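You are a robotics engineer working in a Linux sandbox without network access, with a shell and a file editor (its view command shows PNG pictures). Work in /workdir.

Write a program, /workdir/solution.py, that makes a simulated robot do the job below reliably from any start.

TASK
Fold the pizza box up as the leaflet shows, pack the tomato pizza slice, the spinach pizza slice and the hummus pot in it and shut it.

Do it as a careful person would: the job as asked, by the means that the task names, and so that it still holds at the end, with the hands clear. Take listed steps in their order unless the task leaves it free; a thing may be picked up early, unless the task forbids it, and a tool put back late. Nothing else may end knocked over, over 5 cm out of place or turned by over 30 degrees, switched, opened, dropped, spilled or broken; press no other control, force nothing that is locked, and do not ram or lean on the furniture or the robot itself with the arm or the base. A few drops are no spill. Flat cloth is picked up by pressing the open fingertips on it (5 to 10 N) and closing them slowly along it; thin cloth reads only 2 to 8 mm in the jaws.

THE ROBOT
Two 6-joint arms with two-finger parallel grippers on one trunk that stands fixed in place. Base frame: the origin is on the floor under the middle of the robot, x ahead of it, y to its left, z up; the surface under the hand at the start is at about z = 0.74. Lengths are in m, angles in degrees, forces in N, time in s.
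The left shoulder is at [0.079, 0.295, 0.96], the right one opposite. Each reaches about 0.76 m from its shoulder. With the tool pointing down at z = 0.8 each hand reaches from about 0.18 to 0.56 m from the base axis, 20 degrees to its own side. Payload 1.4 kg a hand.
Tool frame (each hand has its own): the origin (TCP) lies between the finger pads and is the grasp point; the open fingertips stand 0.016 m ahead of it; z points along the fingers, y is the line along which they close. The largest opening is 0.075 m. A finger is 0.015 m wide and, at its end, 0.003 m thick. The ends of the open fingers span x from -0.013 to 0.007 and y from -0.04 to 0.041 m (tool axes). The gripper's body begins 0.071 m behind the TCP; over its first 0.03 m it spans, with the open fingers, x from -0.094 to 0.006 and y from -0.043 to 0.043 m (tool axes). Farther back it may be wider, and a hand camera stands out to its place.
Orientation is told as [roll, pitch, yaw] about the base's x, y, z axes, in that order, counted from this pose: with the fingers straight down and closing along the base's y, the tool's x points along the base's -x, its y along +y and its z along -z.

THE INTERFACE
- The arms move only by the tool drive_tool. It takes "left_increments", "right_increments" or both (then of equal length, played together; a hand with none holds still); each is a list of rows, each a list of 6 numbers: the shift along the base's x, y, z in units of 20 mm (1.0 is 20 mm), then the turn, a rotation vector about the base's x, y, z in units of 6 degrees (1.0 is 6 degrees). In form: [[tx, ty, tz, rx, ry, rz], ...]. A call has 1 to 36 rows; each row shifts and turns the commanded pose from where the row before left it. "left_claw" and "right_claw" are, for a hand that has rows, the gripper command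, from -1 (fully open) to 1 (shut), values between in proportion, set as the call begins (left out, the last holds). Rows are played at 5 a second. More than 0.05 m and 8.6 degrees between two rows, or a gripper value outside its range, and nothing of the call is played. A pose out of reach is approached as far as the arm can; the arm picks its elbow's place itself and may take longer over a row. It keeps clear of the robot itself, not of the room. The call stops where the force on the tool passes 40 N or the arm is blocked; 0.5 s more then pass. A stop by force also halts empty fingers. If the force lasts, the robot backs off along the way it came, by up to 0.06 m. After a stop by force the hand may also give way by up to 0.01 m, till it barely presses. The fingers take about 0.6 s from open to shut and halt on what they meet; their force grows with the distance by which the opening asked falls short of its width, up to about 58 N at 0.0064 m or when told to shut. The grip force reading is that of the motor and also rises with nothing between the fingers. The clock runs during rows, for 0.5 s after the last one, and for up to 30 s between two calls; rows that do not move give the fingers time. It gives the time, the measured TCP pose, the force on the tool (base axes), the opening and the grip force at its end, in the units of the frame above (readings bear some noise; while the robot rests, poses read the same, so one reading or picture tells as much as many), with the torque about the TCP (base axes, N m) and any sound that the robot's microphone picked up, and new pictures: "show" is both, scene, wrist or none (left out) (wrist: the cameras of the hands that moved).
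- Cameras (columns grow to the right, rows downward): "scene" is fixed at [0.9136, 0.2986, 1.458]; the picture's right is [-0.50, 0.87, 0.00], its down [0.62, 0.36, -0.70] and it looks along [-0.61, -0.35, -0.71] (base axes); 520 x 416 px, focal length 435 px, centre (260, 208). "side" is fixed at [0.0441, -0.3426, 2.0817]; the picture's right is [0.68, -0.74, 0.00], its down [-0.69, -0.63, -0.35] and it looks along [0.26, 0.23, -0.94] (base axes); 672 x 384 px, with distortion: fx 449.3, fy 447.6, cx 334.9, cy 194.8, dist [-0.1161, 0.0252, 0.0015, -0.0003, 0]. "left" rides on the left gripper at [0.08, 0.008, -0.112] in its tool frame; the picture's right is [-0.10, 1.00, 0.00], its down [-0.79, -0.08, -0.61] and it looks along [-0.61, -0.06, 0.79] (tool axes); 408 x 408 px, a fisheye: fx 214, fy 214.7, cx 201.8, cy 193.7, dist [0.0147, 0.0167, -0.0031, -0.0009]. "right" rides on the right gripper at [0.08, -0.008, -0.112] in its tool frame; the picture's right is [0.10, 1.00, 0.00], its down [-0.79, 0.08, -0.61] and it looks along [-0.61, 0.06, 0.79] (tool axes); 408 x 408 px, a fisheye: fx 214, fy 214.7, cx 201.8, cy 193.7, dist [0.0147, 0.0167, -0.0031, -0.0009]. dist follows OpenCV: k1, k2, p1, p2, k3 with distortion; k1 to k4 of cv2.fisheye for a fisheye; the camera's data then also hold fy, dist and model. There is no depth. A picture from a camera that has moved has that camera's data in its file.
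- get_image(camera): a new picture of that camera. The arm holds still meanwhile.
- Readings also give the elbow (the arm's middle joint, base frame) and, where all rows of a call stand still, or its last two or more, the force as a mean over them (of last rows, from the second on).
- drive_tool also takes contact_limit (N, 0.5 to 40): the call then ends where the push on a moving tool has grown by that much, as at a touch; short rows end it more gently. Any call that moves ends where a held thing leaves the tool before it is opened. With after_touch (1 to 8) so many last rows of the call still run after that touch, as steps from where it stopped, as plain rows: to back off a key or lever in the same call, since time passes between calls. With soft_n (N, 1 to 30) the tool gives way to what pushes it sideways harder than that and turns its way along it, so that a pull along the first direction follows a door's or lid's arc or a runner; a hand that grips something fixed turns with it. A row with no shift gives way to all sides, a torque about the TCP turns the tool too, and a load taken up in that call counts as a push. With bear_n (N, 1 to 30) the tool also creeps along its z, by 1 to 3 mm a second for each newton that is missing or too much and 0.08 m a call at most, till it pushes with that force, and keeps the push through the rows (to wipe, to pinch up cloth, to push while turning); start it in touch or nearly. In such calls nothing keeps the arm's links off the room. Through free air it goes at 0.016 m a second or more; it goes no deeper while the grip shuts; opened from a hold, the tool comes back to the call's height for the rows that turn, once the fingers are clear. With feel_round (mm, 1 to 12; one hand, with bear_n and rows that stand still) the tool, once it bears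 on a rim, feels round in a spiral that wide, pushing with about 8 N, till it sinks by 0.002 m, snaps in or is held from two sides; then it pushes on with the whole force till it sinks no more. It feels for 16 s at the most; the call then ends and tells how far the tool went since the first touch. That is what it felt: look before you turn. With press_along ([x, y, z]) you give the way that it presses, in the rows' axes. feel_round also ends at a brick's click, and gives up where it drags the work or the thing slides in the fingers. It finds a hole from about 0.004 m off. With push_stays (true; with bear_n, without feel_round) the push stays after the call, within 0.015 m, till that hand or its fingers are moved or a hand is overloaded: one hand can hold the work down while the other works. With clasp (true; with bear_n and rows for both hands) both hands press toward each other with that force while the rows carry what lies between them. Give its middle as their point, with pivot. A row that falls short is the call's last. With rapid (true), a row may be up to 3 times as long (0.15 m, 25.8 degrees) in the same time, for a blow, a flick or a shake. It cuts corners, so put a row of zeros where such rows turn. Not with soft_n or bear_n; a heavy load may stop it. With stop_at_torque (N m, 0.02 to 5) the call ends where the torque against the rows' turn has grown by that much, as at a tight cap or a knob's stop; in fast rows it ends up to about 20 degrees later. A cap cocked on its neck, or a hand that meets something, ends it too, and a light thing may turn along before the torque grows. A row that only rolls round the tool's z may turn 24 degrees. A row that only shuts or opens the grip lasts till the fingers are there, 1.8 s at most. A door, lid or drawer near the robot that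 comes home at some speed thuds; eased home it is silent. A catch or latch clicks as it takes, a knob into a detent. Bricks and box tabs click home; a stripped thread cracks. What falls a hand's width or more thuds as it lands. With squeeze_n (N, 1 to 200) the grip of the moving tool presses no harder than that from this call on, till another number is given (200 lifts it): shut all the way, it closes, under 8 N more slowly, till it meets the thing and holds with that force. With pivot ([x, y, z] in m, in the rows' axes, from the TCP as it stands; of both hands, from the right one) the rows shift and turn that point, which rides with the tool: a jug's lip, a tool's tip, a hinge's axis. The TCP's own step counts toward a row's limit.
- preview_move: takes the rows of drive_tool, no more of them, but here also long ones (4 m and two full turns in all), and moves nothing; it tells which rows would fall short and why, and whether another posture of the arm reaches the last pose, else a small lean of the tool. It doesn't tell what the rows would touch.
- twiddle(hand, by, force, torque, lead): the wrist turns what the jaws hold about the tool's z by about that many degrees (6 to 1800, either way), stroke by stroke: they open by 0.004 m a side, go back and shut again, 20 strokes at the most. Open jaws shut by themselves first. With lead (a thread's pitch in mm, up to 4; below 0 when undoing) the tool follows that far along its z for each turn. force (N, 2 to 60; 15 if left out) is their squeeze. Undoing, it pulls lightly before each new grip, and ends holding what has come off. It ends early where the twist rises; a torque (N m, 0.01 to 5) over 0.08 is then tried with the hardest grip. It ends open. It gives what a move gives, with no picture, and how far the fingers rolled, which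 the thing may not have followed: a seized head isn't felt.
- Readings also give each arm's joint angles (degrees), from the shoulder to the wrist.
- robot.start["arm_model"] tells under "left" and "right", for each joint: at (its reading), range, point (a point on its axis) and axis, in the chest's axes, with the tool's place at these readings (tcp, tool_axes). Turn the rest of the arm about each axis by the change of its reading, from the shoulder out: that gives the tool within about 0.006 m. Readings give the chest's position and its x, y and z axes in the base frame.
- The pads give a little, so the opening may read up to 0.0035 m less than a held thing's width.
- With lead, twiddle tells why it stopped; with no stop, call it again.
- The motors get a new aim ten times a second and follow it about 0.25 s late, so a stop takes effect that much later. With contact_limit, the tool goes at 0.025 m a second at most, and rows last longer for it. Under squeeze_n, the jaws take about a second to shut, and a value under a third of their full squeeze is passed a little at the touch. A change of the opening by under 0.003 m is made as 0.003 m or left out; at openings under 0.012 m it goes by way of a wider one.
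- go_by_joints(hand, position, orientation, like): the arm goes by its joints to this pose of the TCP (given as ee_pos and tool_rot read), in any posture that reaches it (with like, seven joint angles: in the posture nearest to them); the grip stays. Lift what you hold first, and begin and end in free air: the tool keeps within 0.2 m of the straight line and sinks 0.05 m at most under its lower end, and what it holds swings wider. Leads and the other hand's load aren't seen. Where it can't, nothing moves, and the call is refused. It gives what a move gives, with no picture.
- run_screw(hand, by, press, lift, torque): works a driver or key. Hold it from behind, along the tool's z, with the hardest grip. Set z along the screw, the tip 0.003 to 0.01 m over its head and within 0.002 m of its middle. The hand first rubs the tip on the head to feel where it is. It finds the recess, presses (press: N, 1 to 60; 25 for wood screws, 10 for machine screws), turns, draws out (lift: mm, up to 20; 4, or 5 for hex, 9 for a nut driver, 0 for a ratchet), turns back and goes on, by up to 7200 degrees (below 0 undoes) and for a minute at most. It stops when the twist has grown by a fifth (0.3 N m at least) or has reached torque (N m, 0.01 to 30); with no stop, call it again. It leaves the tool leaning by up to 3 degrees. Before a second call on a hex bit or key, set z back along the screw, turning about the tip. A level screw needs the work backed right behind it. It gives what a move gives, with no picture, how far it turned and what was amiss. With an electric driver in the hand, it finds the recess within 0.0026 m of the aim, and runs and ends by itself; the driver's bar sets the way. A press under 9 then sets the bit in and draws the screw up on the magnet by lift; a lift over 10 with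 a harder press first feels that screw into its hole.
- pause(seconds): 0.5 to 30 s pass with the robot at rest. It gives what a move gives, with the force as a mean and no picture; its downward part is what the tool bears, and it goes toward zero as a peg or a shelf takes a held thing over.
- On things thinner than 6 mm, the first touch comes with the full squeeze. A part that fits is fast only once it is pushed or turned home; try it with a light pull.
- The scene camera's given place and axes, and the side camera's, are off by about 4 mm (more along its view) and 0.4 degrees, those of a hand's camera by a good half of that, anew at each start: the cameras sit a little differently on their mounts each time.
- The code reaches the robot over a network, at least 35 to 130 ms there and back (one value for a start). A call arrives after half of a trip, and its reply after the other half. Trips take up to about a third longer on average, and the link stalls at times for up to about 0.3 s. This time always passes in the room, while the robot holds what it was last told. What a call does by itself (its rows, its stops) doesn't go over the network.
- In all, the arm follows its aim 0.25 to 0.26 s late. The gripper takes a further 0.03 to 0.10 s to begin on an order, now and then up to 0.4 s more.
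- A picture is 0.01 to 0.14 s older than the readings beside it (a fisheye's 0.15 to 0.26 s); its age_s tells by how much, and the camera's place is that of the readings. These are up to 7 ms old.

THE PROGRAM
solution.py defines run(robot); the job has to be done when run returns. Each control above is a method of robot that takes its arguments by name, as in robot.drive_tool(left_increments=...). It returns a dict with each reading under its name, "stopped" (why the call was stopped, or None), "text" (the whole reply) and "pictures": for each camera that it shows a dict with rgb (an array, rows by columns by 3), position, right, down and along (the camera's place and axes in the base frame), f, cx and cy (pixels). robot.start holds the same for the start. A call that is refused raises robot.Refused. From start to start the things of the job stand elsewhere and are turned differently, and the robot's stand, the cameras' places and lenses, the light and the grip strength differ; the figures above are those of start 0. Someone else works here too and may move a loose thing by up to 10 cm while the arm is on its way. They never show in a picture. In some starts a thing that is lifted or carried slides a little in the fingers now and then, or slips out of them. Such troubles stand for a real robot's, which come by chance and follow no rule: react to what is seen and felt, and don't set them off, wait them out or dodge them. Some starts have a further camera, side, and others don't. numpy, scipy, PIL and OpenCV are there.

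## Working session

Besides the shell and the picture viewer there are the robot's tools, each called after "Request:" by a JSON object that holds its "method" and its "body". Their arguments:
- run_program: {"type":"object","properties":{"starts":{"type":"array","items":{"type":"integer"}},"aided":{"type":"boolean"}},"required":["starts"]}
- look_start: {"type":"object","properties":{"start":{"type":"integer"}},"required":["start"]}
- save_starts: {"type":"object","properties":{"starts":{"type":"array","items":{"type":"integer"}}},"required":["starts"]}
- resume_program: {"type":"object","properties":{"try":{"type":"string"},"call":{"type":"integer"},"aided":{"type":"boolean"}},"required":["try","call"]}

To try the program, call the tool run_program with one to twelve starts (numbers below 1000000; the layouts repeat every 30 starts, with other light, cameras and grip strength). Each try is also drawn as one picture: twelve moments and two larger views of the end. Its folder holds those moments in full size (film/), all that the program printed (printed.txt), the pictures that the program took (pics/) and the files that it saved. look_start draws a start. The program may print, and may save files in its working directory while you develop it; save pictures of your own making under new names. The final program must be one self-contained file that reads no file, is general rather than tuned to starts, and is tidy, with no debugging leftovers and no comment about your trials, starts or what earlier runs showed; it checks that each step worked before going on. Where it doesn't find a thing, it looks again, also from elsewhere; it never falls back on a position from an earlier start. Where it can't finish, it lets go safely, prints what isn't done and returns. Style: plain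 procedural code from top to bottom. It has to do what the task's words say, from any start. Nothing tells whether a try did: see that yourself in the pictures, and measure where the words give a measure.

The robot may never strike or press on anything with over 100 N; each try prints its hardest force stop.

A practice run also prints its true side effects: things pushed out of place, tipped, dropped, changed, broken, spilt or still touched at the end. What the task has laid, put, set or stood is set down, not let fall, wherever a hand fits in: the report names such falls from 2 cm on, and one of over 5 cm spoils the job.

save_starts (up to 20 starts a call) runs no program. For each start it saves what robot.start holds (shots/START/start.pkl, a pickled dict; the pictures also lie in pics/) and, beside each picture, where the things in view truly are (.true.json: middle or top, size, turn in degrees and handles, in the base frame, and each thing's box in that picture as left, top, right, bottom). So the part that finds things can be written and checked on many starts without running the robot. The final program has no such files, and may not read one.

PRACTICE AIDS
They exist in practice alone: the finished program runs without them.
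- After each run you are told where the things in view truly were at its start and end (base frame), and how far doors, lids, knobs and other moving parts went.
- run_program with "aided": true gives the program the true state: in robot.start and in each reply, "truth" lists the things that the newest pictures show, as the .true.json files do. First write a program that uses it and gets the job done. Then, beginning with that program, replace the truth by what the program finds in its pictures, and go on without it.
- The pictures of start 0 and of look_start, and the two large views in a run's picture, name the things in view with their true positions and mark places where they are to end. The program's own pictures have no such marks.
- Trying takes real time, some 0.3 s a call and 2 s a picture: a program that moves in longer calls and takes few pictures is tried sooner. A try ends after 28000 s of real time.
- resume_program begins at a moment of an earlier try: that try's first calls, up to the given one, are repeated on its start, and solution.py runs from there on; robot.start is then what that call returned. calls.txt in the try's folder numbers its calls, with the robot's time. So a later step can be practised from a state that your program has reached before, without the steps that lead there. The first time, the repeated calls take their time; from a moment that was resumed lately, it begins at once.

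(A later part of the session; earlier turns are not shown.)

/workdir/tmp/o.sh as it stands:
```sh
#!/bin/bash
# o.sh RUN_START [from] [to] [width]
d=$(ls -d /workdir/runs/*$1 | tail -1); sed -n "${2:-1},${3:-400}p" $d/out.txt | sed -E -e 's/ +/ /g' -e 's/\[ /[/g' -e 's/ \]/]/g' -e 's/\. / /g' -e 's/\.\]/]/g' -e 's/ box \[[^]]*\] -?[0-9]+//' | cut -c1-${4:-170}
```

Request:
{"method": "run_program", "body": {"starts": [0,1,2,3,4,5,6,7], "aided": true}}

```text
start 0: the program ran to its end; ended at 1169 s after 613 calls; force stops 0; side effects: none; picture: runs/087_start0/film.png
truly, at the start (base frame, m): pizza box middle [0.342, -0.09, 0.741], turned 169.0 degrees; tomato pizza slice middle [0.26, 0.268, 0.748], turned 170.0 degrees; pizza box inside top [0.342, -0.092, 0.743], turned 169.0 degrees; spinach pizza slice middle [0.411, 0.136, 0.748], turned -100.0 degrees; hummus pot middle [0.58, 0.241, 0.75], turned 59.0 degrees; pan support middle [0.359, 0.294, 0.781], turned 90.0 degrees; pan support middle [0.403, 0.294, 0.781], turned 90.0 degrees; pan support middle [0.447, 0.294, 0.781], turned 90.0 degrees; pizza box right side middle [0.228, -0.068, 0.741], turned to 0.0 degrees (shut 90.0, open 0.0); drying block middle [0.425, 0.308, 0.752], turned -90.0 degrees; pizza box right front ear middle [0.249, 0.037, 0.741], turned to -0.0 degrees (shut 90.0, open 0.0); pan support middle [0.491, 0.294, 0.781], turned 90.0 degrees; pizza box right back ear middle [0.208, -0.172, 0.741], turned to 0.0 degrees (shut 90.0, open 0.0); pizza box front wall middle [0.363, 0.014, 0.741], turned to -0.0 degrees (shut 90.0, open 0.0); pizza box back wall middle [0.322, -0.195, 0.741], turned to -0.0 degrees (shut 90.0, open 0.0); pizza box wall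 top middle [0.368, 0.041, 0.741], turned to -0.0 degrees (shut 90.0, open 0.0)
truly, at the end (base frame, m): pizza box middle [0.362, -0.044, 0.741], turned -169.0 degrees; tomato pizza slice middle [0.26, 0.268, 0.748], turned 170.0 degrees; pizza box inside top [0.362, -0.046, 0.743], turned -169.0 degrees; spinach pizza slice middle [0.411, 0.136, 0.748], turned -100.0 degrees; hummus pot middle [0.58, 0.241, 0.75], turned 59.0 degrees; pan support middle [0.359, 0.294, 0.781], turned 90.0 degrees; pan support middle [0.403, 0.294, 0.781], turned 90.0 degrees; pizza box right lid wing middle [0.305, -0.27, 0.756], turned to 50.8 degrees (shut 90.0, open 0.0); pan support middle [0.447, 0.294, 0.781], turned 90.0 degrees; pizza box right back ear middle [0.315, -0.137, 0.766], turned to 83.2 degrees (shut 90.0, open 0.0); pizza box lid middle [0.402, -0.248, 0.742], turned to -0.0 degrees (shut 90.0, open 0.0); pizza box lid flap middle [0.419, -0.335, 0.757], turned to 51.9 degrees (shut 90.0, open 0.0); drying block middle [0.425, 0.308, 0.752], turned -90.0 degrees; small enamel disc middle [0.248, 0.39, 0.747], turned -90.0 degrees; pan support middle [0.491, 0.294, 0.781], turned 90.0 degrees; pizza box back wall middle [0.382, -0.149, 0.742], turned to 0.0 degrees (shut 90.0, open 0.0)
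truly, parts that move: pizza box right side turns from 90 (shut) to 0 (open) degrees: 0 at the start, 0 to 155.2 on the way, 90.5 at the end; pizza box right front ear turns from 90 (shut) to 0 (open) degrees: -0 at the start, -58.8 to 160.8 on the way, 89.6 at the end; pizza box right back ear turns from 90 (shut) to 0 (open) degrees: 0 at the start, -58.8 to 160.5 on the way, 83.2 at the end; pizza box front wall turns from 90 (shut) to 0 (open) degrees: -0 at the start, -2.5 to 90.6 on the way, 89.5 at the end; pizza box back wall turns from 90 (shut) to 0 (open) degrees: -0 at the start, -1.2 to 4.6 on the way, 0 at the end; pizza box wall top turns from 90 (shut) to 0 (open) degrees: -0 at the start, -4.1 to 106.3 on the way, 81.2 at the end; pizza box lid turns from 90 (shut) to 0 (open) degrees: 0 at the start, -0.3 to 1.8 on the way, -0 at the end; pizza box right lid wing turns from 90 (shut) to 0 (open) degrees: 0 at the start, 0 to 88.6 on the way, 50.8 at the end

start 1: the program ran to its end; ended at 935 s after 505 calls; force stops 0; side effects: none; picture: runs/087_start1/film.png
truly, at the start (base frame, m): pizza box middle [0.458, -0.256, 0.741], turned 164.0 degrees; tomato pizza slice middle [0.575, 0.103, 0.748], turned 177.0 degrees; pizza box inside top [0.458, -0.257, 0.743], turned 164.0 degrees; spinach pizza slice middle [0.463, 0.088, 0.748], turned 120.0 degrees; hummus pot middle [0.353, 0.138, 0.75], turned 107.0 degrees; burner body middle [0.463, 0.58, 0.788], turned -90.0 degrees; small flame crown middle [0.298, 0.412, 0.75], turned -90.0 degrees; enamel ring middle [0.408, 0.377, 0.747], turned -90.0 degrees; small enamel disc middle [0.298, 0.34, 0.747], turned -90.0 degrees; pizza box right side middle [0.346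, -0.224, 0.741], turned to 0.0 degrees (shut 90.0, open 0.0); pizza box right front ear middle [0.376, -0.121, 0.741], turned to -0.0 degrees (shut 90.0, open 0.0); pizza box right back ear middle [0.318, -0.326, 0.741], turned to 0.0 degrees (shut 90.0, open 0.0); pan support middle [0.409, 0.244, 0.781], turned 90.0 degrees; pan support middle [0.453, 0.244, 0.781], turned 90.0 degrees; large flame crown middle [0.552, 0.377, 0.75], turned -90.0 degrees; pizza box front wall middle [0.487, -0.153, 0.741], turned to -0.0 degrees (shut 90.0, open 0.0)
truly, at the end (base frame, m): pizza box middle [0.362, -0.123, 0.742], turned -166.0 degrees; tomato pizza slice middle [0.575, 0.103, 0.748], turned 177.0 degrees; pizza box inside top [0.362, -0.125, 0.743], turned -166.0 degrees; spinach pizza slice middle [0.463, 0.088, 0.748], turned 120.0 degrees; hummus pot middle [0.353, 0.138, 0.75], turned 107.0 degrees; pan support middle [0.409, 0.244, 0.781], turned 90.0 degrees; small enamel disc middle [0.298, 0.34, 0.747], turned -90.0 degrees; pizza box right back ear middle [0.317, -0.218, 0.768], turned to 83.1 degrees (shut 90.0, open 0.0); pan support middle [0.453, 0.244, 0.781], turned 90.0 degrees; small flame crown middle [0.298, 0.412, 0.75], turned -90.0 degrees; pizza box right side middle [0.271, -0.146, 0.767], turned to 85.3 degrees (shut 90.0, open 0.0); pizza box right lid wing middle [0.309, -0.353, 0.742], turned to 0.0 degrees (shut 90.0, open 0.0); pan support middle [0.497, 0.244, 0.781], turned 90.0 degrees; pizza box back wall middle [0.387, -0.226, 0.742], turned to 0.2 degrees (shut 90.0, open 0.0); enamel ring middle [0.408, 0.377, 0.747], turned -90.0 degrees; pizza box lid middle [0.411, -0.324, 0.741], turned to 0.1 degrees (shut 90.0, open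 0.0)
truly, parts that move: pizza box right side turns from 90 (shut) to 0 (open) degrees: 0 at the start, 0 to 144.7 on the way, 85.3 at the end; pizza box right front ear turns from 90 (shut) to 0 (open) degrees: -0 at the start, -23.1 to -0 on the way, -8 at the end; pizza box right back ear turns from 90 (shut) to 0 (open) degrees: 0 at the start, -23.1 to 159.9 on the way, 83.1 at the end; pizza box front wall turns from 90 (shut) to 0 (open) degrees: -0 at the start, -3.3 to 0.9 on the way, -1 at the end; pizza box back wall turns from 90 (shut) to 0 (open) degrees: -0 at the start, -0.7 to 0.2 on the way, 0.2 at the end; pizza box right lid wing turns from 90 (shut) to 0 (open) degrees: 0 at the start, 0 to 0 on the way, 0 at the end; pizza box left side turns from 90 (shut) to 0 (open) degrees: 0 at the start, 0 to 156.2 on the way, 89.8 at the end; pizza box wall top turns from 90 (shut) to 0 (open) degrees: -0 at the start, -4.2 to 7 on the way, -1.5 at the end

start 2: the program ran to its end; ended at 2100 s after 1150 calls; force stops 0; side effects: none; picture: runs/087_start2/film.png
truly, at the start (base frame, m): pizza box middle [0.433, -0.16, 0.741], turned -162.0 degrees; tomato pizza slice middle [0.351, 0.131, 0.748], turned -61.0 degrees; pizza box inside top [0.433, -0.162, 0.743], turned -162.0 degrees; spinach pizza slice middle [0.591, 0.051, 0.748], turned -79.0 degrees; hummus pot middle [0.64, -0.034, 0.75], turned -179.0 degrees; burner body middle [0.513, 0.48, 0.788], turned -90.0 degrees; pizza box right side middle [0.322, -0.196, 0.741], turned to 0.0 degrees (shut 90.0, open 0.0); pizza box right back ear middle [0.355, -0.296, 0.741], turned to 0.0 degrees (shut 90.0, open 0.0); small flame crown middle [0.348, 0.312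, 0.75], turned -90.0 degrees; pizza box right front ear middle [0.29, -0.093, 0.741], turned to -0.0 degrees (shut 90.0, open 0.0); pizza box back wall middle [0.465, -0.261, 0.741], turned to -0.0 degrees (shut 90.0, open 0.0); pizza box right lid wing middle [0.396, -0.393, 0.741], turned to 0.0 degrees (shut 90.0, open 0.0); pizza box front wall middle [0.4, -0.059, 0.741], turned to -0.0 degrees (shut 90.0, open 0.0); enamel ring middle [0.458, 0.277, 0.747], turned -90.0 degrees; pizza box wall top middle [0.392, -0.033, 0.741], turned to -0.0 degrees (shut 90.0, open 0.0); pizza box lid middle [0.496, -0.358, 0.741], turned to 0.0 degrees (shut 90.0, open 0.0)
truly, at the end (base frame, m): pizza box middle [0.384, -0.035, 0.741], turned -173.0 degrees; tomato pizza slice middle [0.367, -0.075, 0.751], turned -83.0 degrees; pizza box inside top [0.384, -0.036, 0.743], turned -173.0 degrees; spinach pizza slice middle [0.591, 0.051, 0.748], turned -79.0 degrees; hummus pot middle [0.64, -0.034, 0.75], turned -179.0 degrees; pizza box lid flap middle [0.414, -0.279, 0.883], turned to 45.7 degrees (shut 90.0, open 0.0); pizza box right lid wing middle [0.319, -0.217, 0.834], turned to 89.9 degrees (shut 90.0, open 0.0); pizza box lid middle [0.406, -0.215, 0.817], turned to -0.4 degrees (shut 90.0, open 0.0); small enamel disc middle [0.348, 0.24, 0.747], turned -90.0 degrees; small flame crown middle [0.348, 0.312, 0.75], turned -90.0 degrees; pizza box left lid wing middle [0.494, -0.196, 0.834], turned to 82.2 degrees (shut 90.0, open 0.0); pizza box right back ear middle [0.33, -0.123, 0.767], turned to 84.2 degrees (shut 90.0, open 0.0); pan support middle [0.459, 0.144, 0.781], turned 90.0 degrees; pizza box back wall middle [0.396, -0.135, 0.756], turned to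 37.3 degrees (shut 90.0, open 0.0); enamel ring middle [0.458, 0.277, 0.747], turned -90.0 degrees; pizza box wall top middle [0.375, 0.043, 0.791], turned to 80.6 degrees (shut 90.0, open 0.0)
truly, parts that move: pizza box right side turns from 90 (shut) to 0 (open) degrees: 0 at the start, 0 to 145.4 on the way, 88.7 at the end; pizza box right back ear turns from 90 (shut) to 0 (open) degrees: 0 at the start, -25.1 to 160.4 on the way, 84.2 at the end; pizza box right front ear turns from 90 (shut) to 0 (open) degrees: -0 at the start, -25.1 to 160.9 on the way, 89.6 at the end; pizza box back wall turns from 90 (shut) to 0 (open) degrees: -0 at the start, -1.2 to 89.4 on the way, 37.3 at the end; pizza box right lid wing turns from 90 (shut) to 0 (open) degrees: 0 at the start, 0 to 158.5 on the way, 89.9 at the end; pizza box front wall turns from 90 (shut) to 0 (open) degrees: -0 at the start, -5.7 to 91.5 on the way, 89.5 at the end; pizza box wall top turns from 90 (shut) to 0 (open) degrees: -0 at the start, -4.2 to 92.4 on the way, 80.6 at the end; pizza box lid turns from 90 (shut) to 0 (open) degrees: 0 at the start, -0.4 to 11.3 on the way, -0.4 at the end

start 3: the program ran to its end; ended at 1003 s after 521 calls; force stops 0; side effects: none; picture: runs/087_start3/film.png
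truly, at the start (base frame, m): pizza box middle [0.407, -0.19, 0.741], turned 175.0 degrees; tomato pizza slice middle [0.272, 0.158, 0.748], turned 161.0 degrees; pizza box inside top [0.407, -0.192, 0.743], turned 175.0 degrees; spinach pizza slice middle [0.474, 0.101, 0.748], turned -12.0 degrees; hummus pot middle [0.616, 0.213, 0.75], turned 0.0 degrees; small flame crown middle [0.248, 0.412, 0.75], turned -90.0 degrees; enamel ring middle [0.358, 0.377, 0.747], turned -90.0 degrees; small enamel disc middle [0.248, 0.34, 0.747], turned -90.0 degrees; pizza box right side middle [0.292, -0.179, 0.741], turned to 0.0 degrees (shut 90.0, open 0.0); burner body middle [0.413, 0.58, 0.788], turned -90.0 degrees; pizza box right front ear middle [0.302, -0.072, 0.741], turned to -0.0 degrees (shut 90.0, open 0.0); pizza box right back ear middle [0.282, -0.284, 0.741], turned to 0.0 degrees (shut 90.0, open 0.0); pan support middle [0.359, 0.244, 0.781], turned 90.0 degrees; pizza box front wall middle [0.417, -0.084, 0.741], turned to -0.0 degrees (shut 90.0, open 0.0); pan support middle [0.403, 0.244, 0.781], turned 90.0 degrees; pizza box back wall middle [0.397, -0.296, 0.741], turned to -0.0 degrees (shut 90.0, open 0.0)
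truly, at the end (base frame, m): pizza box middle [0.364, -0.053, 0.741], turned -173.0 degrees; tomato pizza slice middle [0.272, 0.158, 0.748], turned 161.0 degrees; pizza box inside top [0.365, -0.054, 0.743], turned -173.0 degrees; spinach pizza slice middle [0.474, 0.104, 0.748], turned -14.0 degrees; hummus pot middle [0.616, 0.213, 0.75], turned 0.0 degrees; pan support middle [0.359, 0.244, 0.781], turned 90.0 degrees; pan support middle [0.403, 0.244, 0.781], turned 90.0 degrees; pizza box right lid wing middle [0.3, -0.272, 0.76], turned to 81.7 degrees (shut 90.0, open 0.0); pan support middle [0.447, 0.244, 0.781], turned 90.0 degrees; small enamel disc middle [0.248, 0.34, 0.747], turned -90.0 degrees; pizza box right back ear middle [0.31, -0.141, 0.766], turned to 83.2 degrees (shut 90.0, open 0.0); pizza box lid flap middle [0.398, -0.346, 0.758], turned to 55.1 degrees (shut 90.0, open 0.0); pizza box lid middle [0.388, -0.258, 0.742], turned to -0.1 degrees (shut 90.0, open 0.0); drying block middle [0.425, 0.258, 0.752], turned -90.0 degrees; enamel ring middle [0.358, 0.377, 0.747], turned -90.0 degrees; pan support middle [0.491, 0.244, 0.781], turned 90.0 degrees
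truly, parts that move: pizza box right side turns from 90 (shut) to 0 (open) degrees: 0 at the start, 0 to 146.9 on the way, 89 at the end; pizza box right front ear turns from 90 (shut) to 0 (open) degrees: -0 at the start, -28.1 to 159.9 on the way, 89.6 at the end; pizza box right back ear turns from 90 (shut) to 0 (open) degrees: 0 at the start, -28 to 160.8 on the way, 83.2 at the end; pizza box front wall turns from 90 (shut) to 0 (open) degrees: -0 at the start, -4.4 to 91.6 on the way, 89.5 at the end; pizza box back wall turns from 90 (shut) to 0 (open) degrees: -0 at the start, -1.2 to 5 on the way, 0.1 at the end; pizza box right lid wing turns from 90 (shut) to 0 (open) degrees: 0 at the start, 0 to 156.2 on the way, 81.7 at the end; pizza box lid turns from 90 (shut) to 0 (open) degrees: 0 at the start, -0.3 to 3.2 on the way, -0.1 at the end; pizza box inner wall turns from 90 (shut) to 0 (open) degrees: 0 at the start, 0 to 108.9 on the way, 98.1 at the end

start 4: the program ran to its end; ended at 252 s after 122 calls; force stops 0; side effects: none; picture: runs/087_start4/film.png
truly, at the start (base frame, m): pizza box middle [0.491, -0.015, 0.741], turned -158.0 degrees; tomato pizza slice middle [0.382, 0.283, 0.748], turned -16.0 degrees; pizza box inside top [0.492, -0.017, 0.743], turned -158.0 degrees; spinach pizza slice middle [0.521, 0.248, 0.748], turned -113.0 degrees; hummus pot middle [0.633, 0.173, 0.75], turned 75.0 degrees; pizza box right front ear middle [0.344, 0.041, 0.741], turned to -0.0 degrees (shut 90.0, open 0.0); pizza box right side middle [0.384, -0.059, 0.741], turned to 0.0 degrees (shut 90.0, open 0.0); pizza box right back ear middle [0.423, -0.157, 0.741], turned to 0.0 degrees (shut 90.0, open 0.0);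 pizza box front wall middle [0.452, 0.083, 0.741], turned to -0.0 degrees (shut 90.0, open 0.0); pizza box wall top middle [0.441, 0.109, 0.741], turned to -0.0 degrees (shut 90.0, open 0.0); pan support middle [0.459, 0.344, 0.781], turned 90.0 degrees; pizza box inner wall middle [0.431, 0.135, 0.741], turned to 0.0 degrees (shut 90.0, open 0.0); pan support middle [0.503, 0.344, 0.781], turned 90.0 degrees; pizza box back wall middle [0.531, -0.114, 0.741], turned to -0.0 degrees (shut 90.0, open 0.0); small enamel disc middle [0.348, 0.44, 0.747], turned -90.0 degrees; pan support middle [0.547, 0.344, 0.781], turned 90.0 degrees
truly, at the end (base frame, m): pizza box middle [0.401, -0.145, 0.741], turned -156.0 degrees; tomato pizza slice middle [0.382, 0.283, 0.748], turned -16.0 degrees; pizza box inside top [0.402, -0.146, 0.743], turned -156.0 degrees; spinach pizza slice middle [0.521, 0.248, 0.748], turned -113.0 degrees; hummus pot middle [0.633, 0.173, 0.75], turned 75.0 degrees; pizza box right back ear middle [0.339, -0.288, 0.748], turned to 0.1 degrees (shut 90.0, open 0.0); pizza box right side middle [0.296, -0.191, 0.748], turned to 15.8 degrees (shut 90.0, open 0.0); pan support middle [0.459, 0.344, 0.781], turned 90.0 degrees; pizza box right lid wing middle [0.39, -0.38, 0.742], turned to 0.0 degrees (shut 90.0, open 0.0); pizza box back wall middle [0.444, -0.242, 0.741], turned to 0.0 degrees (shut 90.0, open 0.0); pan support middle [0.503, 0.344, 0.781], turned 90.0 degrees; small enamel disc middle [0.348, 0.44, 0.747], turned -90.0 degrees; pizza box right front ear middle [0.252, -0.093, 0.748], turned to -0.0 degrees (shut 90.0, open 0.0); pizza box lid middle [0.485, -0.334, 0.741], turned to -0.0 degrees (shut 90.0, open 0.0); pan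 support middle [0.547, 0.344, 0.781], turned 90.0 degrees; drying block middle [0.525, 0.358, 0.752], turned -90.0 degrees
truly, parts that move: pizza box right front ear turns from 90 (shut) to 0 (open) degrees: -0 at the start, -0 to -0 on the way, -0 at the end; pizza box right side turns from 90 (shut) to 0 (open) degrees: 0 at the start, 0 to 42.5 on the way, 15.8 at the end; pizza box right back ear turns from 90 (shut) to 0 (open) degrees: 0 at the start, 0 to 0.1 on the way, 0.1 at the end; pizza box front wall turns from 90 (shut) to 0 (open) degrees: -0 at the start, -0 to -0 on the way, 0 at the end; pizza box wall top turns from 90 (shut) to 0 (open) degrees: -0 at the start, -0 to -0 on the way, 0 at the end; pizza box inner wall turns from 90 (shut) to 0 (open) degrees: 0 at the start, 0 to 0 on the way, -0 at the end; pizza box back wall turns from 90 (shut) to 0 (open) degrees: -0 at the start, -0 to 0.1 on the way, 0 at the end; pizza box right lid wing turns from 90 (shut) to 0 (open) degrees: 0 at the start, 0 to 0 on the way, 0 at the end

start 5: the program ran to its end; ended at 1363 s after 738 calls; force stops 0; side effects: none; picture: runs/087_start5/film.png
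truly, at the start (base frame, m): pizza box middle [0.397, -0.103, 0.741], turned -159.0 degrees; tomato pizza slice middle [0.259, 0.2, 0.748], turned 24.0 degrees; pizza box inside top [0.398, -0.104, 0.743], turned -159.0 degrees; spinach pizza slice middle [0.404, 0.176, 0.748], turned 72.0 degrees; hummus pot middle [0.589, 0.119, 0.75], turned 7.0 degrees; pan support middle [0.359, 0.294, 0.781], turned 90.0 degrees; pan support middle [0.403, 0.294, 0.781], turned 90.0 degrees; pizza box right front ear middle [0.251, -0.043, 0.741], turned to -0.0 degrees (shut 90.0, open 0.0); pan support middle [0.447, 0.294, 0.781], turned 90.0 degrees; pizza box right side middle [0.288, -0.143, 0.741], turned to 0.0 degrees (shut 90.0, open 0.0); pizza box front wall middle [0.36, -0.003, 0.741], turned to -0.0 degrees (shut 90.0, open 0.0); pizza box wall top middle [0.35, 0.023, 0.741], turned to -0.0 degrees (shut 90.0, open 0.0); pizza box inner wall middle [0.341, 0.049, 0.741], turned to 0.0 degrees (shut 90.0, open 0.0); drying block middle [0.425, 0.308, 0.752], turned -90.0 degrees; pan support middle [0.491, 0.294, 0.781], turned 90.0 degrees; pizza box right back ear middle [0.326, -0.242, 0.741], turned to 0.0 degrees (shut 90.0, open 0.0)
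truly, at the end (base frame, m): pizza box middle [0.379, -0.052, 0.741], turned -172.0 degrees; tomato pizza slice middle [0.358, -0.091, 0.751], turned 98.0 degrees; pizza box inside top [0.379, -0.053, 0.743], turned -172.0 degrees; spinach pizza slice middle [0.351, -0.023, 0.751], turned 98.0 degrees; hummus pot middle [0.436, -0.05, 0.753], turned 53.0 degrees; pan support middle [0.359, 0.294, 0.781], turned 90.0 degrees; pan support middle [0.403, 0.294, 0.781], turned 90.0 degrees; pan support middle [0.447, 0.294, 0.781], turned 90.0 degrees; pizza box right back ear middle [0.325, -0.138, 0.766], turned to 89.4 degrees (shut 90.0, open 0.0); drying block middle [0.425, 0.308, 0.752], turned -90.0 degrees; pan support middle [0.491, 0.294, 0.781], turned 90.0 degrees; small enamel disc middle [0.248, 0.39, 0.747], turned -90.0 degrees; pizza box back wall middle [0.39, -0.134, 0.766], turned to 87.5 degrees (shut 90.0, open 0.0); pizza box wall top middle [0.368, 0.026, 0.791], turned to 81.7 degrees (shut 90.0, open 0.0); enamel ring middle [0.358, 0.427, 0.747], turned -90.0 degrees; pizza box right lid wing middle [0.294, -0.067, 0.77], turned to 92.6 degrees (shut 90.0, open 0.0)
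truly, parts that move: pizza box right front ear turns from 90 (shut) to 0 (open) degrees: -0 at the start, -50.7 to 160 on the way, 89.6 at the end; pizza box right side turns from 90 (shut) to 0 (open) degrees: 0 at the start, 0 to 152.8 on the way, 89.6 at the end; pizza box front wall turns from 90 (shut) to 0 (open) degrees: -0 at the start, -4.8 to 90.8 on the way, 89.5 at the end; pizza box wall top turns from 90 (shut) to 0 (open) degrees: -0 at the start, -4.3 to 97.8 on the way, 81.7 at the end; pizza box inner wall turns from 90 (shut) to 0 (open) degrees: 0 at the start, 0 to 110.3 on the way, 97.4 at the end; pizza box right back ear turns from 90 (shut) to 0 (open) degrees: 0 at the start, -50.7 to 160.1 on the way, 89.4 at the end; pizza box right lid wing turns from 90 (shut) to 0 (open) degrees: 0 at the start, 0 to 165 on the way, 92.6 at the end; pizza box back wall turns from 90 (shut) to 0 (open) degrees: -0 at the start, -1.2 to 90.5 on the way, 87.5 at the end

start 6: the program ran to its end; ended at 848 s after 465 calls; force stops 0; side effects: pz box on the floor; picture: runs/087_start6/film.png
truly, at the start (base frame, m): pizza box middle [0.467, -0.195, 0.741], turned 163.0 degrees; tomato pizza slice middle [0.413, 0.104, 0.748], turned 150.0 degrees; pizza box inside top [0.466, -0.196, 0.743], turned 163.0 degrees; spinach pizza slice middle [0.582, 0.051, 0.748], turned -97.0 degrees; hummus pot middle [0.722, 0.125, 0.75], turned -52.0 degrees; pizza box right side middle [0.356, -0.16, 0.741], turned to 0.0 degrees (shut 90.0, open 0.0); pizza box right back ear middle [0.325, -0.262, 0.741], turned to 0.0 degrees (shut 90.0, open 0.0); pizza box right front ear middle [0.388, -0.058, 0.741], turned to -0.0 degrees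 (shut 90.0, open 0.0); pizza box back wall middle [0.435, -0.296, 0.741], turned to -0.0 degrees (shut 90.0, open 0.0); pizza box front wall middle [0.498, -0.093, 0.741], turned to -0.0 degrees (shut 90.0, open 0.0); pan support middle [0.509, 0.194, 0.781], turned 90.0 degrees; pizza box wall top middle [0.506, -0.067, 0.741], turned to -0.0 degrees (shut 90.0, open 0.0); pizza box right lid wing middle [0.303, -0.365, 0.741], turned to 0.0 degrees (shut 90.0, open 0.0); small enamel disc middle [0.398, 0.29, 0.747], turned -90.0 degrees; pizza box inner wall middle [0.514, -0.04, 0.741], turned to -0.0 degrees (shut 90.0, open 0.0); pizza box lid middle [0.405, -0.393, 0.741], turned to -0.0 degrees (shut 90.0, open 0.0)
truly, at the end (base frame, m): pizza box middle [0.277, -0.026, 0.035], turned -179.0 degrees; tomato pizza slice middle [0.413, 0.104, 0.748], turned 150.0 degrees; pizza box inside top [0.278, -0.028, 0.036], turned -179.0 degrees; spinach pizza slice middle [0.582, 0.051, 0.748], turned -97.0 degrees; hummus pot middle [0.722, 0.125, 0.75], turned -52.0 degrees; small enamel disc middle [0.398, 0.29, 0.747], turned -90.0 degrees; pan support middle [0.509, 0.194, 0.781], turned 90.0 degrees; small flame crown middle [0.398, 0.362, 0.75], turned -90.0 degrees; pan support middle [0.553, 0.194, 0.781], turned 90.0 degrees; enamel ring middle [0.508, 0.327, 0.747], turned -90.0 degrees; pan support middle [0.597, 0.194, 0.781], turned 90.0 degrees; drying block middle [0.575, 0.208, 0.752], turned -90.0 degrees; pan support middle [0.641, 0.194, 0.781], turned 90.0 degrees; large flame crown middle [0.652, 0.327, 0.75], turned -90.0 degrees; burner body middle [0.563, 0.53, 0.788], turned -90.0 degrees
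truly, parts that move: pizza box right side turns from 90 (shut) to 0 (open) degrees: 0 at the start, 0 to 149.9 on the way, 90.4 at the end; pizza box right back ear turns from 90 (shut) to 0 (open) degrees: 0 at the start, -40.2 to 160.4 on the way, 83.4 at the end; pizza box right front ear turns from 90 (shut) to 0 (open) degrees: -0 at the start, -40.3 to 157.4 on the way, 89.6 at the end; pizza box back wall turns from 90 (shut) to 0 (open) degrees: -0 at the start, -1.9 to 1.2 on the way, -0.1 at the end; pizza box front wall turns from 90 (shut) to 0 (open) degrees: -0 at the start, -10.4 to 91.5 on the way, 89.5 at the end; pizza box wall top turns from 90 (shut) to 0 (open) degrees: -0 at the start, -4.6 to 97.2 on the way, 81.6 at the end; pizza box right lid wing turns from 90 (shut) to 0 (open) degrees: 0 at the start, 0 to 0.9 on the way, 0.9 at the end; pizza box inner wall turns from 90 (shut) to 0 (open) degrees: -0 at the start, -0 to 109.5 on the way, 97.5 at the end

start 7: the program ran to its end; ended at 1959 s after 941 calls; force stops 0; side effects: gr support3 tipped; gr support3 was pushed out of place; gr rack was pushed out of place; picture: runs/087_start7/film.png
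truly, at the start (base frame, m): pizza box middle [0.459, -0.171, 0.741], turned 160.0 degrees; tomato pizza slice middle [0.36, 0.145, 0.748], turned -29.0 degrees; pizza box inside top [0.458, -0.173, 0.743], turned 160.0 degrees; spinach pizza slice middle [0.687, 0.049, 0.748], turned 29.0 degrees; hummus pot middle [0.591, 0.056, 0.75], turned -96.0 degrees; burner body middle [0.513, 0.48, 0.788], turned -90.0 degrees; pizza box right side middle [0.349, -0.132, 0.741], turned to 0.0 degrees (shut 90.0, open 0.0); small flame crown middle [0.348, 0.312, 0.75], turned -90.0 degrees; pizza box right back ear middle [0.314, -0.232, 0.741], turned to 0.0 degrees (shut 90.0, open 0.0); pizza box right front ear middle [0.385, -0.031, 0.741], turned to -0.0 degrees (shut 90.0, open 0.0); enamel ring middle [0.458, 0.277, 0.747], turned -90.0 degrees; pizza box back wall middle [0.423, -0.271, 0.741], turned to -0.0 degrees (shut 90.0, open 0.0); small enamel disc middle [0.348, 0.24, 0.747], turned -90.0 degrees; pizza box right lid wing middle [0.288, -0.334, 0.741], turned to 0.0 degrees (shut 90.0, open 0.0); pizza box front wall middle [0.494, -0.071, 0.741], turned to -0.0 degrees (shut 90.0, open 0.0); pizza box wall top middle [0.504, -0.045, 0.741], turned to -0.0 degrees (shut 90.0, open 0.0)
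truly, at the end (base frame, m): pizza box middle [0.373, -0.052, 0.741], turned -173.0 degrees; tomato pizza slice middle [0.353, -0.097, 0.751], turned -82.0 degrees; pizza box inside top [0.374, -0.054, 0.743], turned -173.0 degrees; spinach pizza slice middle [0.692, 0.049, 0.748], turned 28.0 degrees; hummus pot middle [0.582, 0.058, 0.75], turned -96.0 degrees; pizza box lid flap middle [0.404, -0.29, 0.89], turned to 44.1 degrees (shut 90.0, open 0.0); pizza box right lid wing middle [0.298, -0.234, 0.836], turned to 55.1 degrees (shut 90.0, open 0.0); pizza box lid middle [0.396, -0.229, 0.822], turned to -0.0 degrees (shut 90.0, open 0.0); pizza box wall top middle [0.363, 0.026, 0.791], turned to 81.8 degrees (shut 90.0, open 0.0); pizza box left lid wing middle [0.482, -0.208, 0.838], turned to 86.7 degrees (shut 90.0, open 0.0); pizza box right back ear middle [0.32, -0.14, 0.766], turned to 85.4 degrees (shut 90.0, open 0.0); pizza box right side middle [0.282, -0.064, 0.766], turned to 89.4 degrees (shut 90.0, open 0.0); pizza box left back ear middle [0.448, -0.124, 0.767], turned to 84.7 degrees (shut 90.0, open 0.0); pizza box inner wall middle [0.364, 0.022, 0.767], turned to 97.3 degrees (shut 90.0, open 0.0); pizza box back wall middle [0.386, -0.152, 0.757], turned to 39.7 degrees (shut 90.0, open 0.0); pizza box left side middle [0.465, -0.041, 0.766], turned to 88.8 degrees (shut 90.0, open 0.0)
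truly, parts that move: pizza box right side turns from 90 (shut) to 0 (open) degrees: 0 at the start, 0 to 158.2 on the way, 89.4 at the end; pizza box right back ear turns from 90 (shut) to 0 (open) degrees: 0 at the start, -69.2 to 160 on the way, 85.4 at the end; pizza box right front ear turns from 90 (shut) to 0 (open) degrees: -0 at the start, -69.2 to 160.7 on the way, 89.6 at the end; pizza box back wall turns from 90 (shut) to 0 (open) degrees: -0 at the start, -1.2 to 90.5 on the way, 39.7 at the end; pizza box right lid wing turns from 90 (shut) to 0 (open) degrees: 0 at the start, 0 to 101.5 on the way, 55.1 at the end; pizza box front wall turns from 90 (shut) to 0 (open) degrees: -0 at the start, -2 to 90.6 on the way, 89.5 at the end; pizza box wall top turns from 90 (shut) to 0 (open) degrees: -0 at the start, -4.2 to 96.6 on the way, 81.8 at the end; pizza box lid turns from 90 (shut) to 0 (open) degrees: 0 at the start, -0.2 to 10.9 on the way, -0 at the end
```

```bash
cd /workdir; cat > tmp/s.sh <<'EOF'
#!/bin/bash
# s.sh RUN : one line per start
for d in $(ls -d /workdir/runs/$1_start* | sort -t t -k4 -n); do
  echo "$(basename $d): $(grep -E '^> |^ *! |DONE|Error|STOPPED' $d/out.txt | grep -v '^ *> clear' | sed -E -e 's/^> (raise_|fold_|stand_)?//' -e 's/ pizza slice//' -e 's/ +/ /g' -e 's/STOPPED stopped in row [0-9]+/STOP/' | cut -c1-75 | uniq | tr '\n' ';') $(tail -1 $d/out.txt | cut -c5-)"
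done
EOF
chmod +x tmp/s.sh; tmp/s.sh 087
```

```text
087_start0: survey ;near_side ;far_side ;ears ;front ;lid_parts ; STOP (right hand): the arm was blocked (hand on something outside); the co; ! Halted stopped in row 5 (right hand): the arm was blocked (hand on somet;lid_parts ; STOP (right hand): the arm was blocked (hand on something outside); the co; ! Halted stopped in row 5 (right hand): the arm was blocked (hand on somet;NOT DONE raise_lid_parts;  call 613 t 1169.5 real 758 s cpu 48 s
087_start1: survey ;near_side ;far_side ;ears ;NOT DONE fold_ears;  call 505 t 934.6 real 570 s cpu 40 s
087_start2: survey ;near_side ;far_side ;ears ;front ;lid_parts ;back ;pack tomato;pack spinach;NOT DONE spinach;  call 1150 t 2099.7 real 1375 s cpu 268 s
087_start3: survey ;near_side ;far_side ;ears ;front ;lid_parts ; STOP (right hand): the arm was blocked (hand on something outside); the co; ! Halted stopped in row 5 (right hand): the arm was blocked (hand on somet;lid_parts ; STOP (right hand): the arm was blocked (hand on something outside); the co; ! Halted stopped in row 5 (right hand): the arm was blocked (hand on somet;lid_parts ;NOT DONE raise_lid_parts;  call 521 t 1002.8 real 696 s cpu 43 s
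087_start4: survey ;near_side ; STOP (left hand): the arm was blocked (hand on something outside); the com; ! Halted stopped in row 1 (left hand): the arm was blocked (hand on someth;near_side ; STOP (left hand): the arm was blocked (hand on something outside); the com; ! Halted stopped in row 1 (left hand): the arm was blocked (hand on someth;near_side ; STOP (left hand): the arm was blocked (hand on something outside); the com; ! Halted stopped in row 1 (left hand): the arm was blocked (hand on someth;NOT DONE raise_near_side;  call 122 t 252.3 real 235 s cpu 29 s
087_start5: survey ;near_side ;far_side ;ears ;front ;lid_parts ;back ;pack tomato;pack spinach;pack hummus pot;shut_lid ;ALL DONE t [-26. -36. 11.] 90 | s [-24. 33. 11.] 90 | h [57. -6. 13.] 45;  call 738 t 1363.2 real 887 s cpu 58 s
087_start6: survey ;near_side ;far_side ; STOP (right hand): the arm was blocked (hand on something outside); the co; ! Halted stopped in row 5 (right hand): the arm was blocked (hand on somet;far_side ;ears ;front ;lid_parts ; ! Halted the box was not seen;NOT DONE the box was lost from sight;  call 465 t 848.2 real 600 s cpu 48 s
087_start7: survey ;near_side ;far_side ;ears ;front ;lid_parts ;back ;pack tomato;pack spinach;NOT DONE spinach;  call 941 t 1958.6 real 1255 s cpu 184 s
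```

```bash
cd /workdir && n=$(grep -n '^> raise_lid_parts' runs/087_start0/out.txt | head -1 | cut -d: -f1); tmp/o.sh 087_start0 $n 400 200 | head -60; echo; n=$(grep -n '^> raise_lid_parts' runs/087_start3/out.txt | head -1 | cut -d: -f1); tmp/o.sh 087_start3 $n 400 200 | head -32
```

```text
> raise_lid_parts 
 station lid 0.370 -0.050 6 cost 0, here 342
 > carry_box 
 look#37 right 0.86 corr [-2 -1 4] err [-3 -6] -0.7 
 look#38 right 0.88 corr [-0 -1 -3] err [-1 -8] 0.1 
 > first_lift far wing -220
 look#39 right 0.73 corr [2 0 -2] err [-2 -7] 0.1 
 > first_lift near wing -220
 look#40 right 0.75 corr [1 0 3] err [-5 -6] -1.4 {fw: 6} 
 > first_lift flap 0
 look#41 right 0.64 corr [-1 -1 -4] err [-4 -5] -1.2 {nw: 14} 
 > press_down left 0 -58 23
 look#42 left 0.84 corr [-2 -0 3] err [-5 -6] -1.0 {flap: 16} 
 > sweep near wing -187 165
 look#43 right 0.76 corr [0 1 4] err [-4 -4] -1.3 
 look#44 right 0.83 corr [-3 -1 -0] err [-2 -7] -2.4 {nw: 50} 
 > sweep flap 0 100
 look#45 right 0.80 corr [-1 -0 -9] err [-1 -6] -1.9 
 look#46 right 0.82 corr [1 -0 -1] err [-0 -6] -1.7 {flap: 52} 
saved 07_raise_lid_parts at call 488 t 948.3
> raise_lid_parts 
 > first_lift far wing -220
 look#47 right 0.74 corr [-1 0 -2] err [0 -7] -1.6 OFF {fbe: 86/82, flap: 45/52}
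 STOPPED stopped in row 5 (right hand): the arm was blocked (hand on something outside); the comman
 ! Halted stopped in row 5 (right hand): the arm was blocked (hand on something outside); the commanded pose is now the measured one
 ! Halted stopped in row 5 (right hand): the arm was blocked (hand on something outside); the commanded pose is now the measured one
> clear_hands 
look#48 left,right,scene,side 0.90 corr [-0 -2 2] [-0 -0 8] err [-2 -5] 0.2 {fw: 23} OFF {nw: 45/50, fw: 5/23, flap: 46/52}
> raise_lid_parts 
 station lid 0.370 -0.050 6 cost 0, here 26
 > carry_box 
 look#49 right 0.81 corr [-3 1 -3] err [-1 -6] 0.1 OFF {nw: 45/50, fw: 5/23, flap: 46/52}
 look#50 right 0.83 corr [1 -2 -1] err [-1 -10] -0.0 OFF {nw: 45/50, fw: 5/23, fbe: 88/82, flap: 46/52}
 > first_lift far wing -220
 look#51 right 0.70 corr [2 -2 -4] err [-3 -10] -0.3 OFF {fw: 6/23, fbe: 88/82, flap: 47/52}
 > press_down left 0 -58 23
 look#52 left 0.82 corr [0 3 0] err [-2 -10] -0.5 {fw: 33} OFF {nw: 46/50, fw: 22/33, flap: 48/52}
 > sweep far wing -187 165
 look#53 right 0.80 corr [-1 -1 1] err [-2 -9] -0.6 OFF {fw: 24/33}
 look#54 right 0.81 corr [3 2 0] err [-4 -9] 2.2 {fw: 51} 
 > sweep near wing -187 165
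 look#55 right 0.88 corr [1 -3 2] err [-4 -6] 1.7 
 STOPPED stopped in row 5 (right hand): the arm was blocked (hand on something outside); the comman
 ! Halted stopped in row 5 (right hand): the arm was blocked (hand on something outside); the commanded pose is now the measured one
 ! Halted stopped in row 5 (right hand): the arm was blocked (hand on something outside); the commanded pose is now the measured one
> clear_hands 
look#56 left,right,scene,side 0.91 corr [0 -4 -1] [-1 5 1] err [-3 -6] 0.1 OFF {nw: 74/51, flap: 48/52}
NOT DONE raise_lid_parts
> clear_hands 
end: call 613 t 1169.5 real 758 s cpu 48 s

> raise_lid_parts 
 station lid 0.380 -0.062 6 cost 0, here 0
 > carry_box 
 look#32 right 0.81 corr [-1 2 1] err [2 -9] -1.8 
 look#33 right 0.80 corr [-1 -1 -0] err [2 -10] -1.0 OFF {nbe: 88/84}
 > first_lift far wing -220
 look#34 right 0.82 corr [1 -0 -2] err [4 -10] -0.4 
 STOPPED stopped in row 5 (right hand): the arm was blocked (hand on something outside); the comman
 ! Halted stopped in row 5 (right hand): the arm was blocked (hand on something outside); the commanded pose is now the measured one
 ! Halted stopped in row 5 (right hand): the arm was blocked (hand on something outside); the commanded pose is now the measured one
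> clear_hands 
look#35 left,right,scene,side 0.91 corr [-4 -1 5] [7 -0 -2] err [8 -8] -0.0 {fw: 15} OFF {fw: 0/15}
> raise_lid_parts 
 > first_lift far wing -220
 look#36 right 0.82 corr [-2 0 5] err [4 -9] -0.7 OFF {fw: 0/15}
 STOPPED stopped in row 5 (right hand): the arm was blocked (hand on something outside); the comman
 ! Halted stopped in row 5 (right hand): the arm was blocked (hand on something outside); the commanded pose is now the measured one
 ! Halted stopped in row 5 (right hand): the arm was blocked (hand on something outside); the commanded pose is now the measured one
> clear_hands 
look#37 left,right,scene,side 0.91 corr [-1 -1 1] [5 -1 -4] err [8 -9] 0.2 {fw: 28} OFF {fw: 0/28}
> raise_lid_parts 
 > first_lift far wing -220
 look#38 right 0.82 corr [-2 0 6] err [5 -9] -0.4 OFF {fw: 0/28}
 > first_lift near wing -220
 look#39 right 0.78 corr [2 -2 1] err [10 -6] -0.2 {fw: 40} OFF {fw: 16/40}
 > first_lift flap 0
 look#40 right 0.76 corr [-0 5 -2] err [9 -10] -0.5 {nw: 17} OFF {fw: 16/39}
 > press_down left 0 -58 23
 look#41 left 0.70 corr [3 5 0] err [6 -11] -1.1 {flap: 14} OFF {fw: 16/39}
 > sweep far wing -187 165
 look#42 right 0.78 corr [1 -3 1] err [7 -9] -0.9 OFF {fw: 16/39}
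 look#43 right 0.86 corr [3 2 -0] err [6 -9] 0.9 {fw: 52} 
```

```bash
cd /workdir && tmp/o.sh 087_start4 1 22 160; echo; n=$(grep -n '^> raise_far' runs/087_start6/out.txt | head -1 | cut -d: -f1); tmp/o.sh 087_start6 $n $((n+8)) 140; n=$(grep -n '^> raise_lid_parts' runs/087_start6/out.txt | head -1 | cut -d: -f1); tmp/o.sh 087_start6 $((n-6)) 400 160;  echo; n=$(grep -n '^> fold_ears' runs/087_start1/out.txt | head -1 | cut -d: -f1); tmp/o.sh 087_start1 $n 400 160 | head -34
```

```text
> survey 
 look#0 left 0.79 corr [-1 6 4] err [-2 -5] -0.0 
 look#1 left 0.83 corr [1 -5 -14] err [0 -4] -0.4 
 food#0 tomato 2.06 err [0 0] 6
 food#1 spinac 3.62 err [-1 -3] -1
 food#2 hummus 2.80 err [1 -3]
saved 01_survey at call 10 t 12.4
> raise_near_side 
 station start 0.400 -0.135 22 cost 0, here 100
 > slide_blank 
 > press_down right -20 -25 8
 look#2 right 0.70 corr [6 -9 -15] err [3 2] -0.7 
 look#3 right 0.69 corr [0 1 6] err [-2 0] -0.6 
 station start 0.400 -0.135 23 cost 0, here 37
 > slide_blank 
 > press_down right -20 -25 8
 look#4 right 0.61 corr [0 -0 -2] err [-2 1] -0.6 
 look#5 right 0.67 corr [0 0 -0] err [-1 1] -0.7 
 > first_lift near side 0
 look#6 right 0.78 corr [1 4 0] err [-3 2] -0.2 
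 > press_down left 0 60 25
 look#7 left 0.72 corr [-1 0 -4] err [-1 2] -0.4 {ns: 16} 

> raise_far_side 
 station sides 0.400 -0.160 8 cost 0, here 100
 > carry_box 
 look#8 right 0.67 corr [-0 1 0] err [-11 7] -0.1 
 look#9 right 0.63 corr [-1 -0 -1] err [-6 8] 0.3 
 > first_lift far side 0
 look#10 right 0.65 corr [2 -4 4] err [-5 10] 0.2 
 STOPPED stopped in row 5 (right hand): the arm was blocked (hand on something outside); the comman
 ! Halted stopped in row 5 (right hand): the arm was blocked (hand on something outside); the commanded pose is now the measured one
 NOTE heard: click, click
 (box [397 -180] 7) press 7 l at [-2.3 79.5 57.6] F [0 0 -7] w 60.0/0 {top: 80, inner: 99}
 press 14 l at [-0.7 77.3 57.3] F [0 0 -14] w 60.0/0 
 press 21 l at [-2.7 78.2 56.3] F [0 0 -21] w 60.0/0 
 look#35 left 0.77 corr [4 -4 2] err [4 2] 0.9 
saved 05_fold_front at call 388 t 721.5
> raise_lid_parts 
 station lid 0.380 -0.050 10 cost 0, here 200
 > carry_box 
 look#36 right 0.72 corr [1 -1 -2] err [-0 4] 0.8 
 look#37 right 0.76 corr [-1 -1 1] err [-6 8] 1.0 
 station lid 0.380 -0.050 10 cost 0, here 32
 > first_lift far wing -220
 look#38 right 0.67 corr [-1 1 2] err [-6 7] 1.2 
 > first_lift near wing -220
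 look#39 right 0.70 corr [-2 -1 -0] err [-6 8] 1.2 {fw: 17} 
 NOTE heard: thud
 > first_lift flap 0
 ! Halted the box was not seen
 ! Halted the box was not seen
> clear_hands 
NOT DONE the box was lost from sight
> clear_hands 
end: call 465 t 848.2 real 600 s cpu 48 s

> fold_ears 
 station ears 0.370 -0.123 12 cost 0, here 20
 > carry_box 
 look#17 right 0.70 corr [-2 -5 -4] err [11 -1] -0.4 
 look#18 right 0.72 corr [1 0 -1] err [14 -1] -0.3 
 > press_down left 55 172 16
 look#19 left 0.82 corr [-1 -1 3] err [15 -2] -0.7 
 > twist_ear far back ear
 look#20 right 0.68 corr [1 6 5] err [12 -6] -1.8 {top: -4, inner: 6} OFF {bend: 14/2}
 look#21 right 0.70 corr [0 0 2] err [14 -3] -1.7 {fbe: 83} OFF {bend: 13/0}
 > twist_ear near back ear
 look#22 right 0.74 corr [-2 0 -6] err [14 -6] -1.2 OFF {bend: 13/0}
 look#23 right 0.80 corr [-1 0 3] err [15 -3] -2.3 {nbe: 83, front: -3} OFF {bend: 10/3}
 > twist_ear near front ear
 look#24 right 0.62 corr [4 -4 -1] err [14 -0] -2.2 OFF {ffe: -25/-30, bend: 10/3}
 NOTE right hand out of reach, approached as far as the arm can: row 3 (row 3: the arm would meet the robot's body; short by 0.009 m and 0.0 degrees)
 look#25 right 0.74 corr [-1 -0 1] err [13 -4] -2.4 OFF {ffe: -26/-30, bend: 9/3}
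 > twist_ear far front ear
 look#26 right 0.59 corr [0 1 3] err [11 -6] -2.4 OFF {bend: 9/3}
 look#27 right 0.71 corr [-0 1 -2] err [10 -8] -2.2 {ffe: -28} OFF {bend: 8/3}
saved 06_fold_ears at call 292 t 568.6
> fold_ears 
 station ears 0.370 -0.123 12 cost 0, here 15
 > carry_box 
 look#28 right 0.75 corr [-3 -4 -3] err [11 -5] -2.5 {front: -1, top: -2, inner: 10} 
 look#29 right 0.76 corr [1 0 -1] err [11 -8] -3.0 
 station ears 0.370 -0.123 12 cost 0, here 17
 > carry_box 
 look#30 right 0.73 corr [0 -1 1] err [11 -7] -3.1 
 look#31 right 0.75 corr [0 0 -1] err [12 -10] -3.5 
 station ears 0.370 -0.123 12 cost 0, here 12
 > carry_box 
 look#32 right 0.74 corr [-0 -1 -0] err [13 -8] -3.6 
 look#33 right 0.76 corr [-0 0 0] err [12 -11] -3.8 
```

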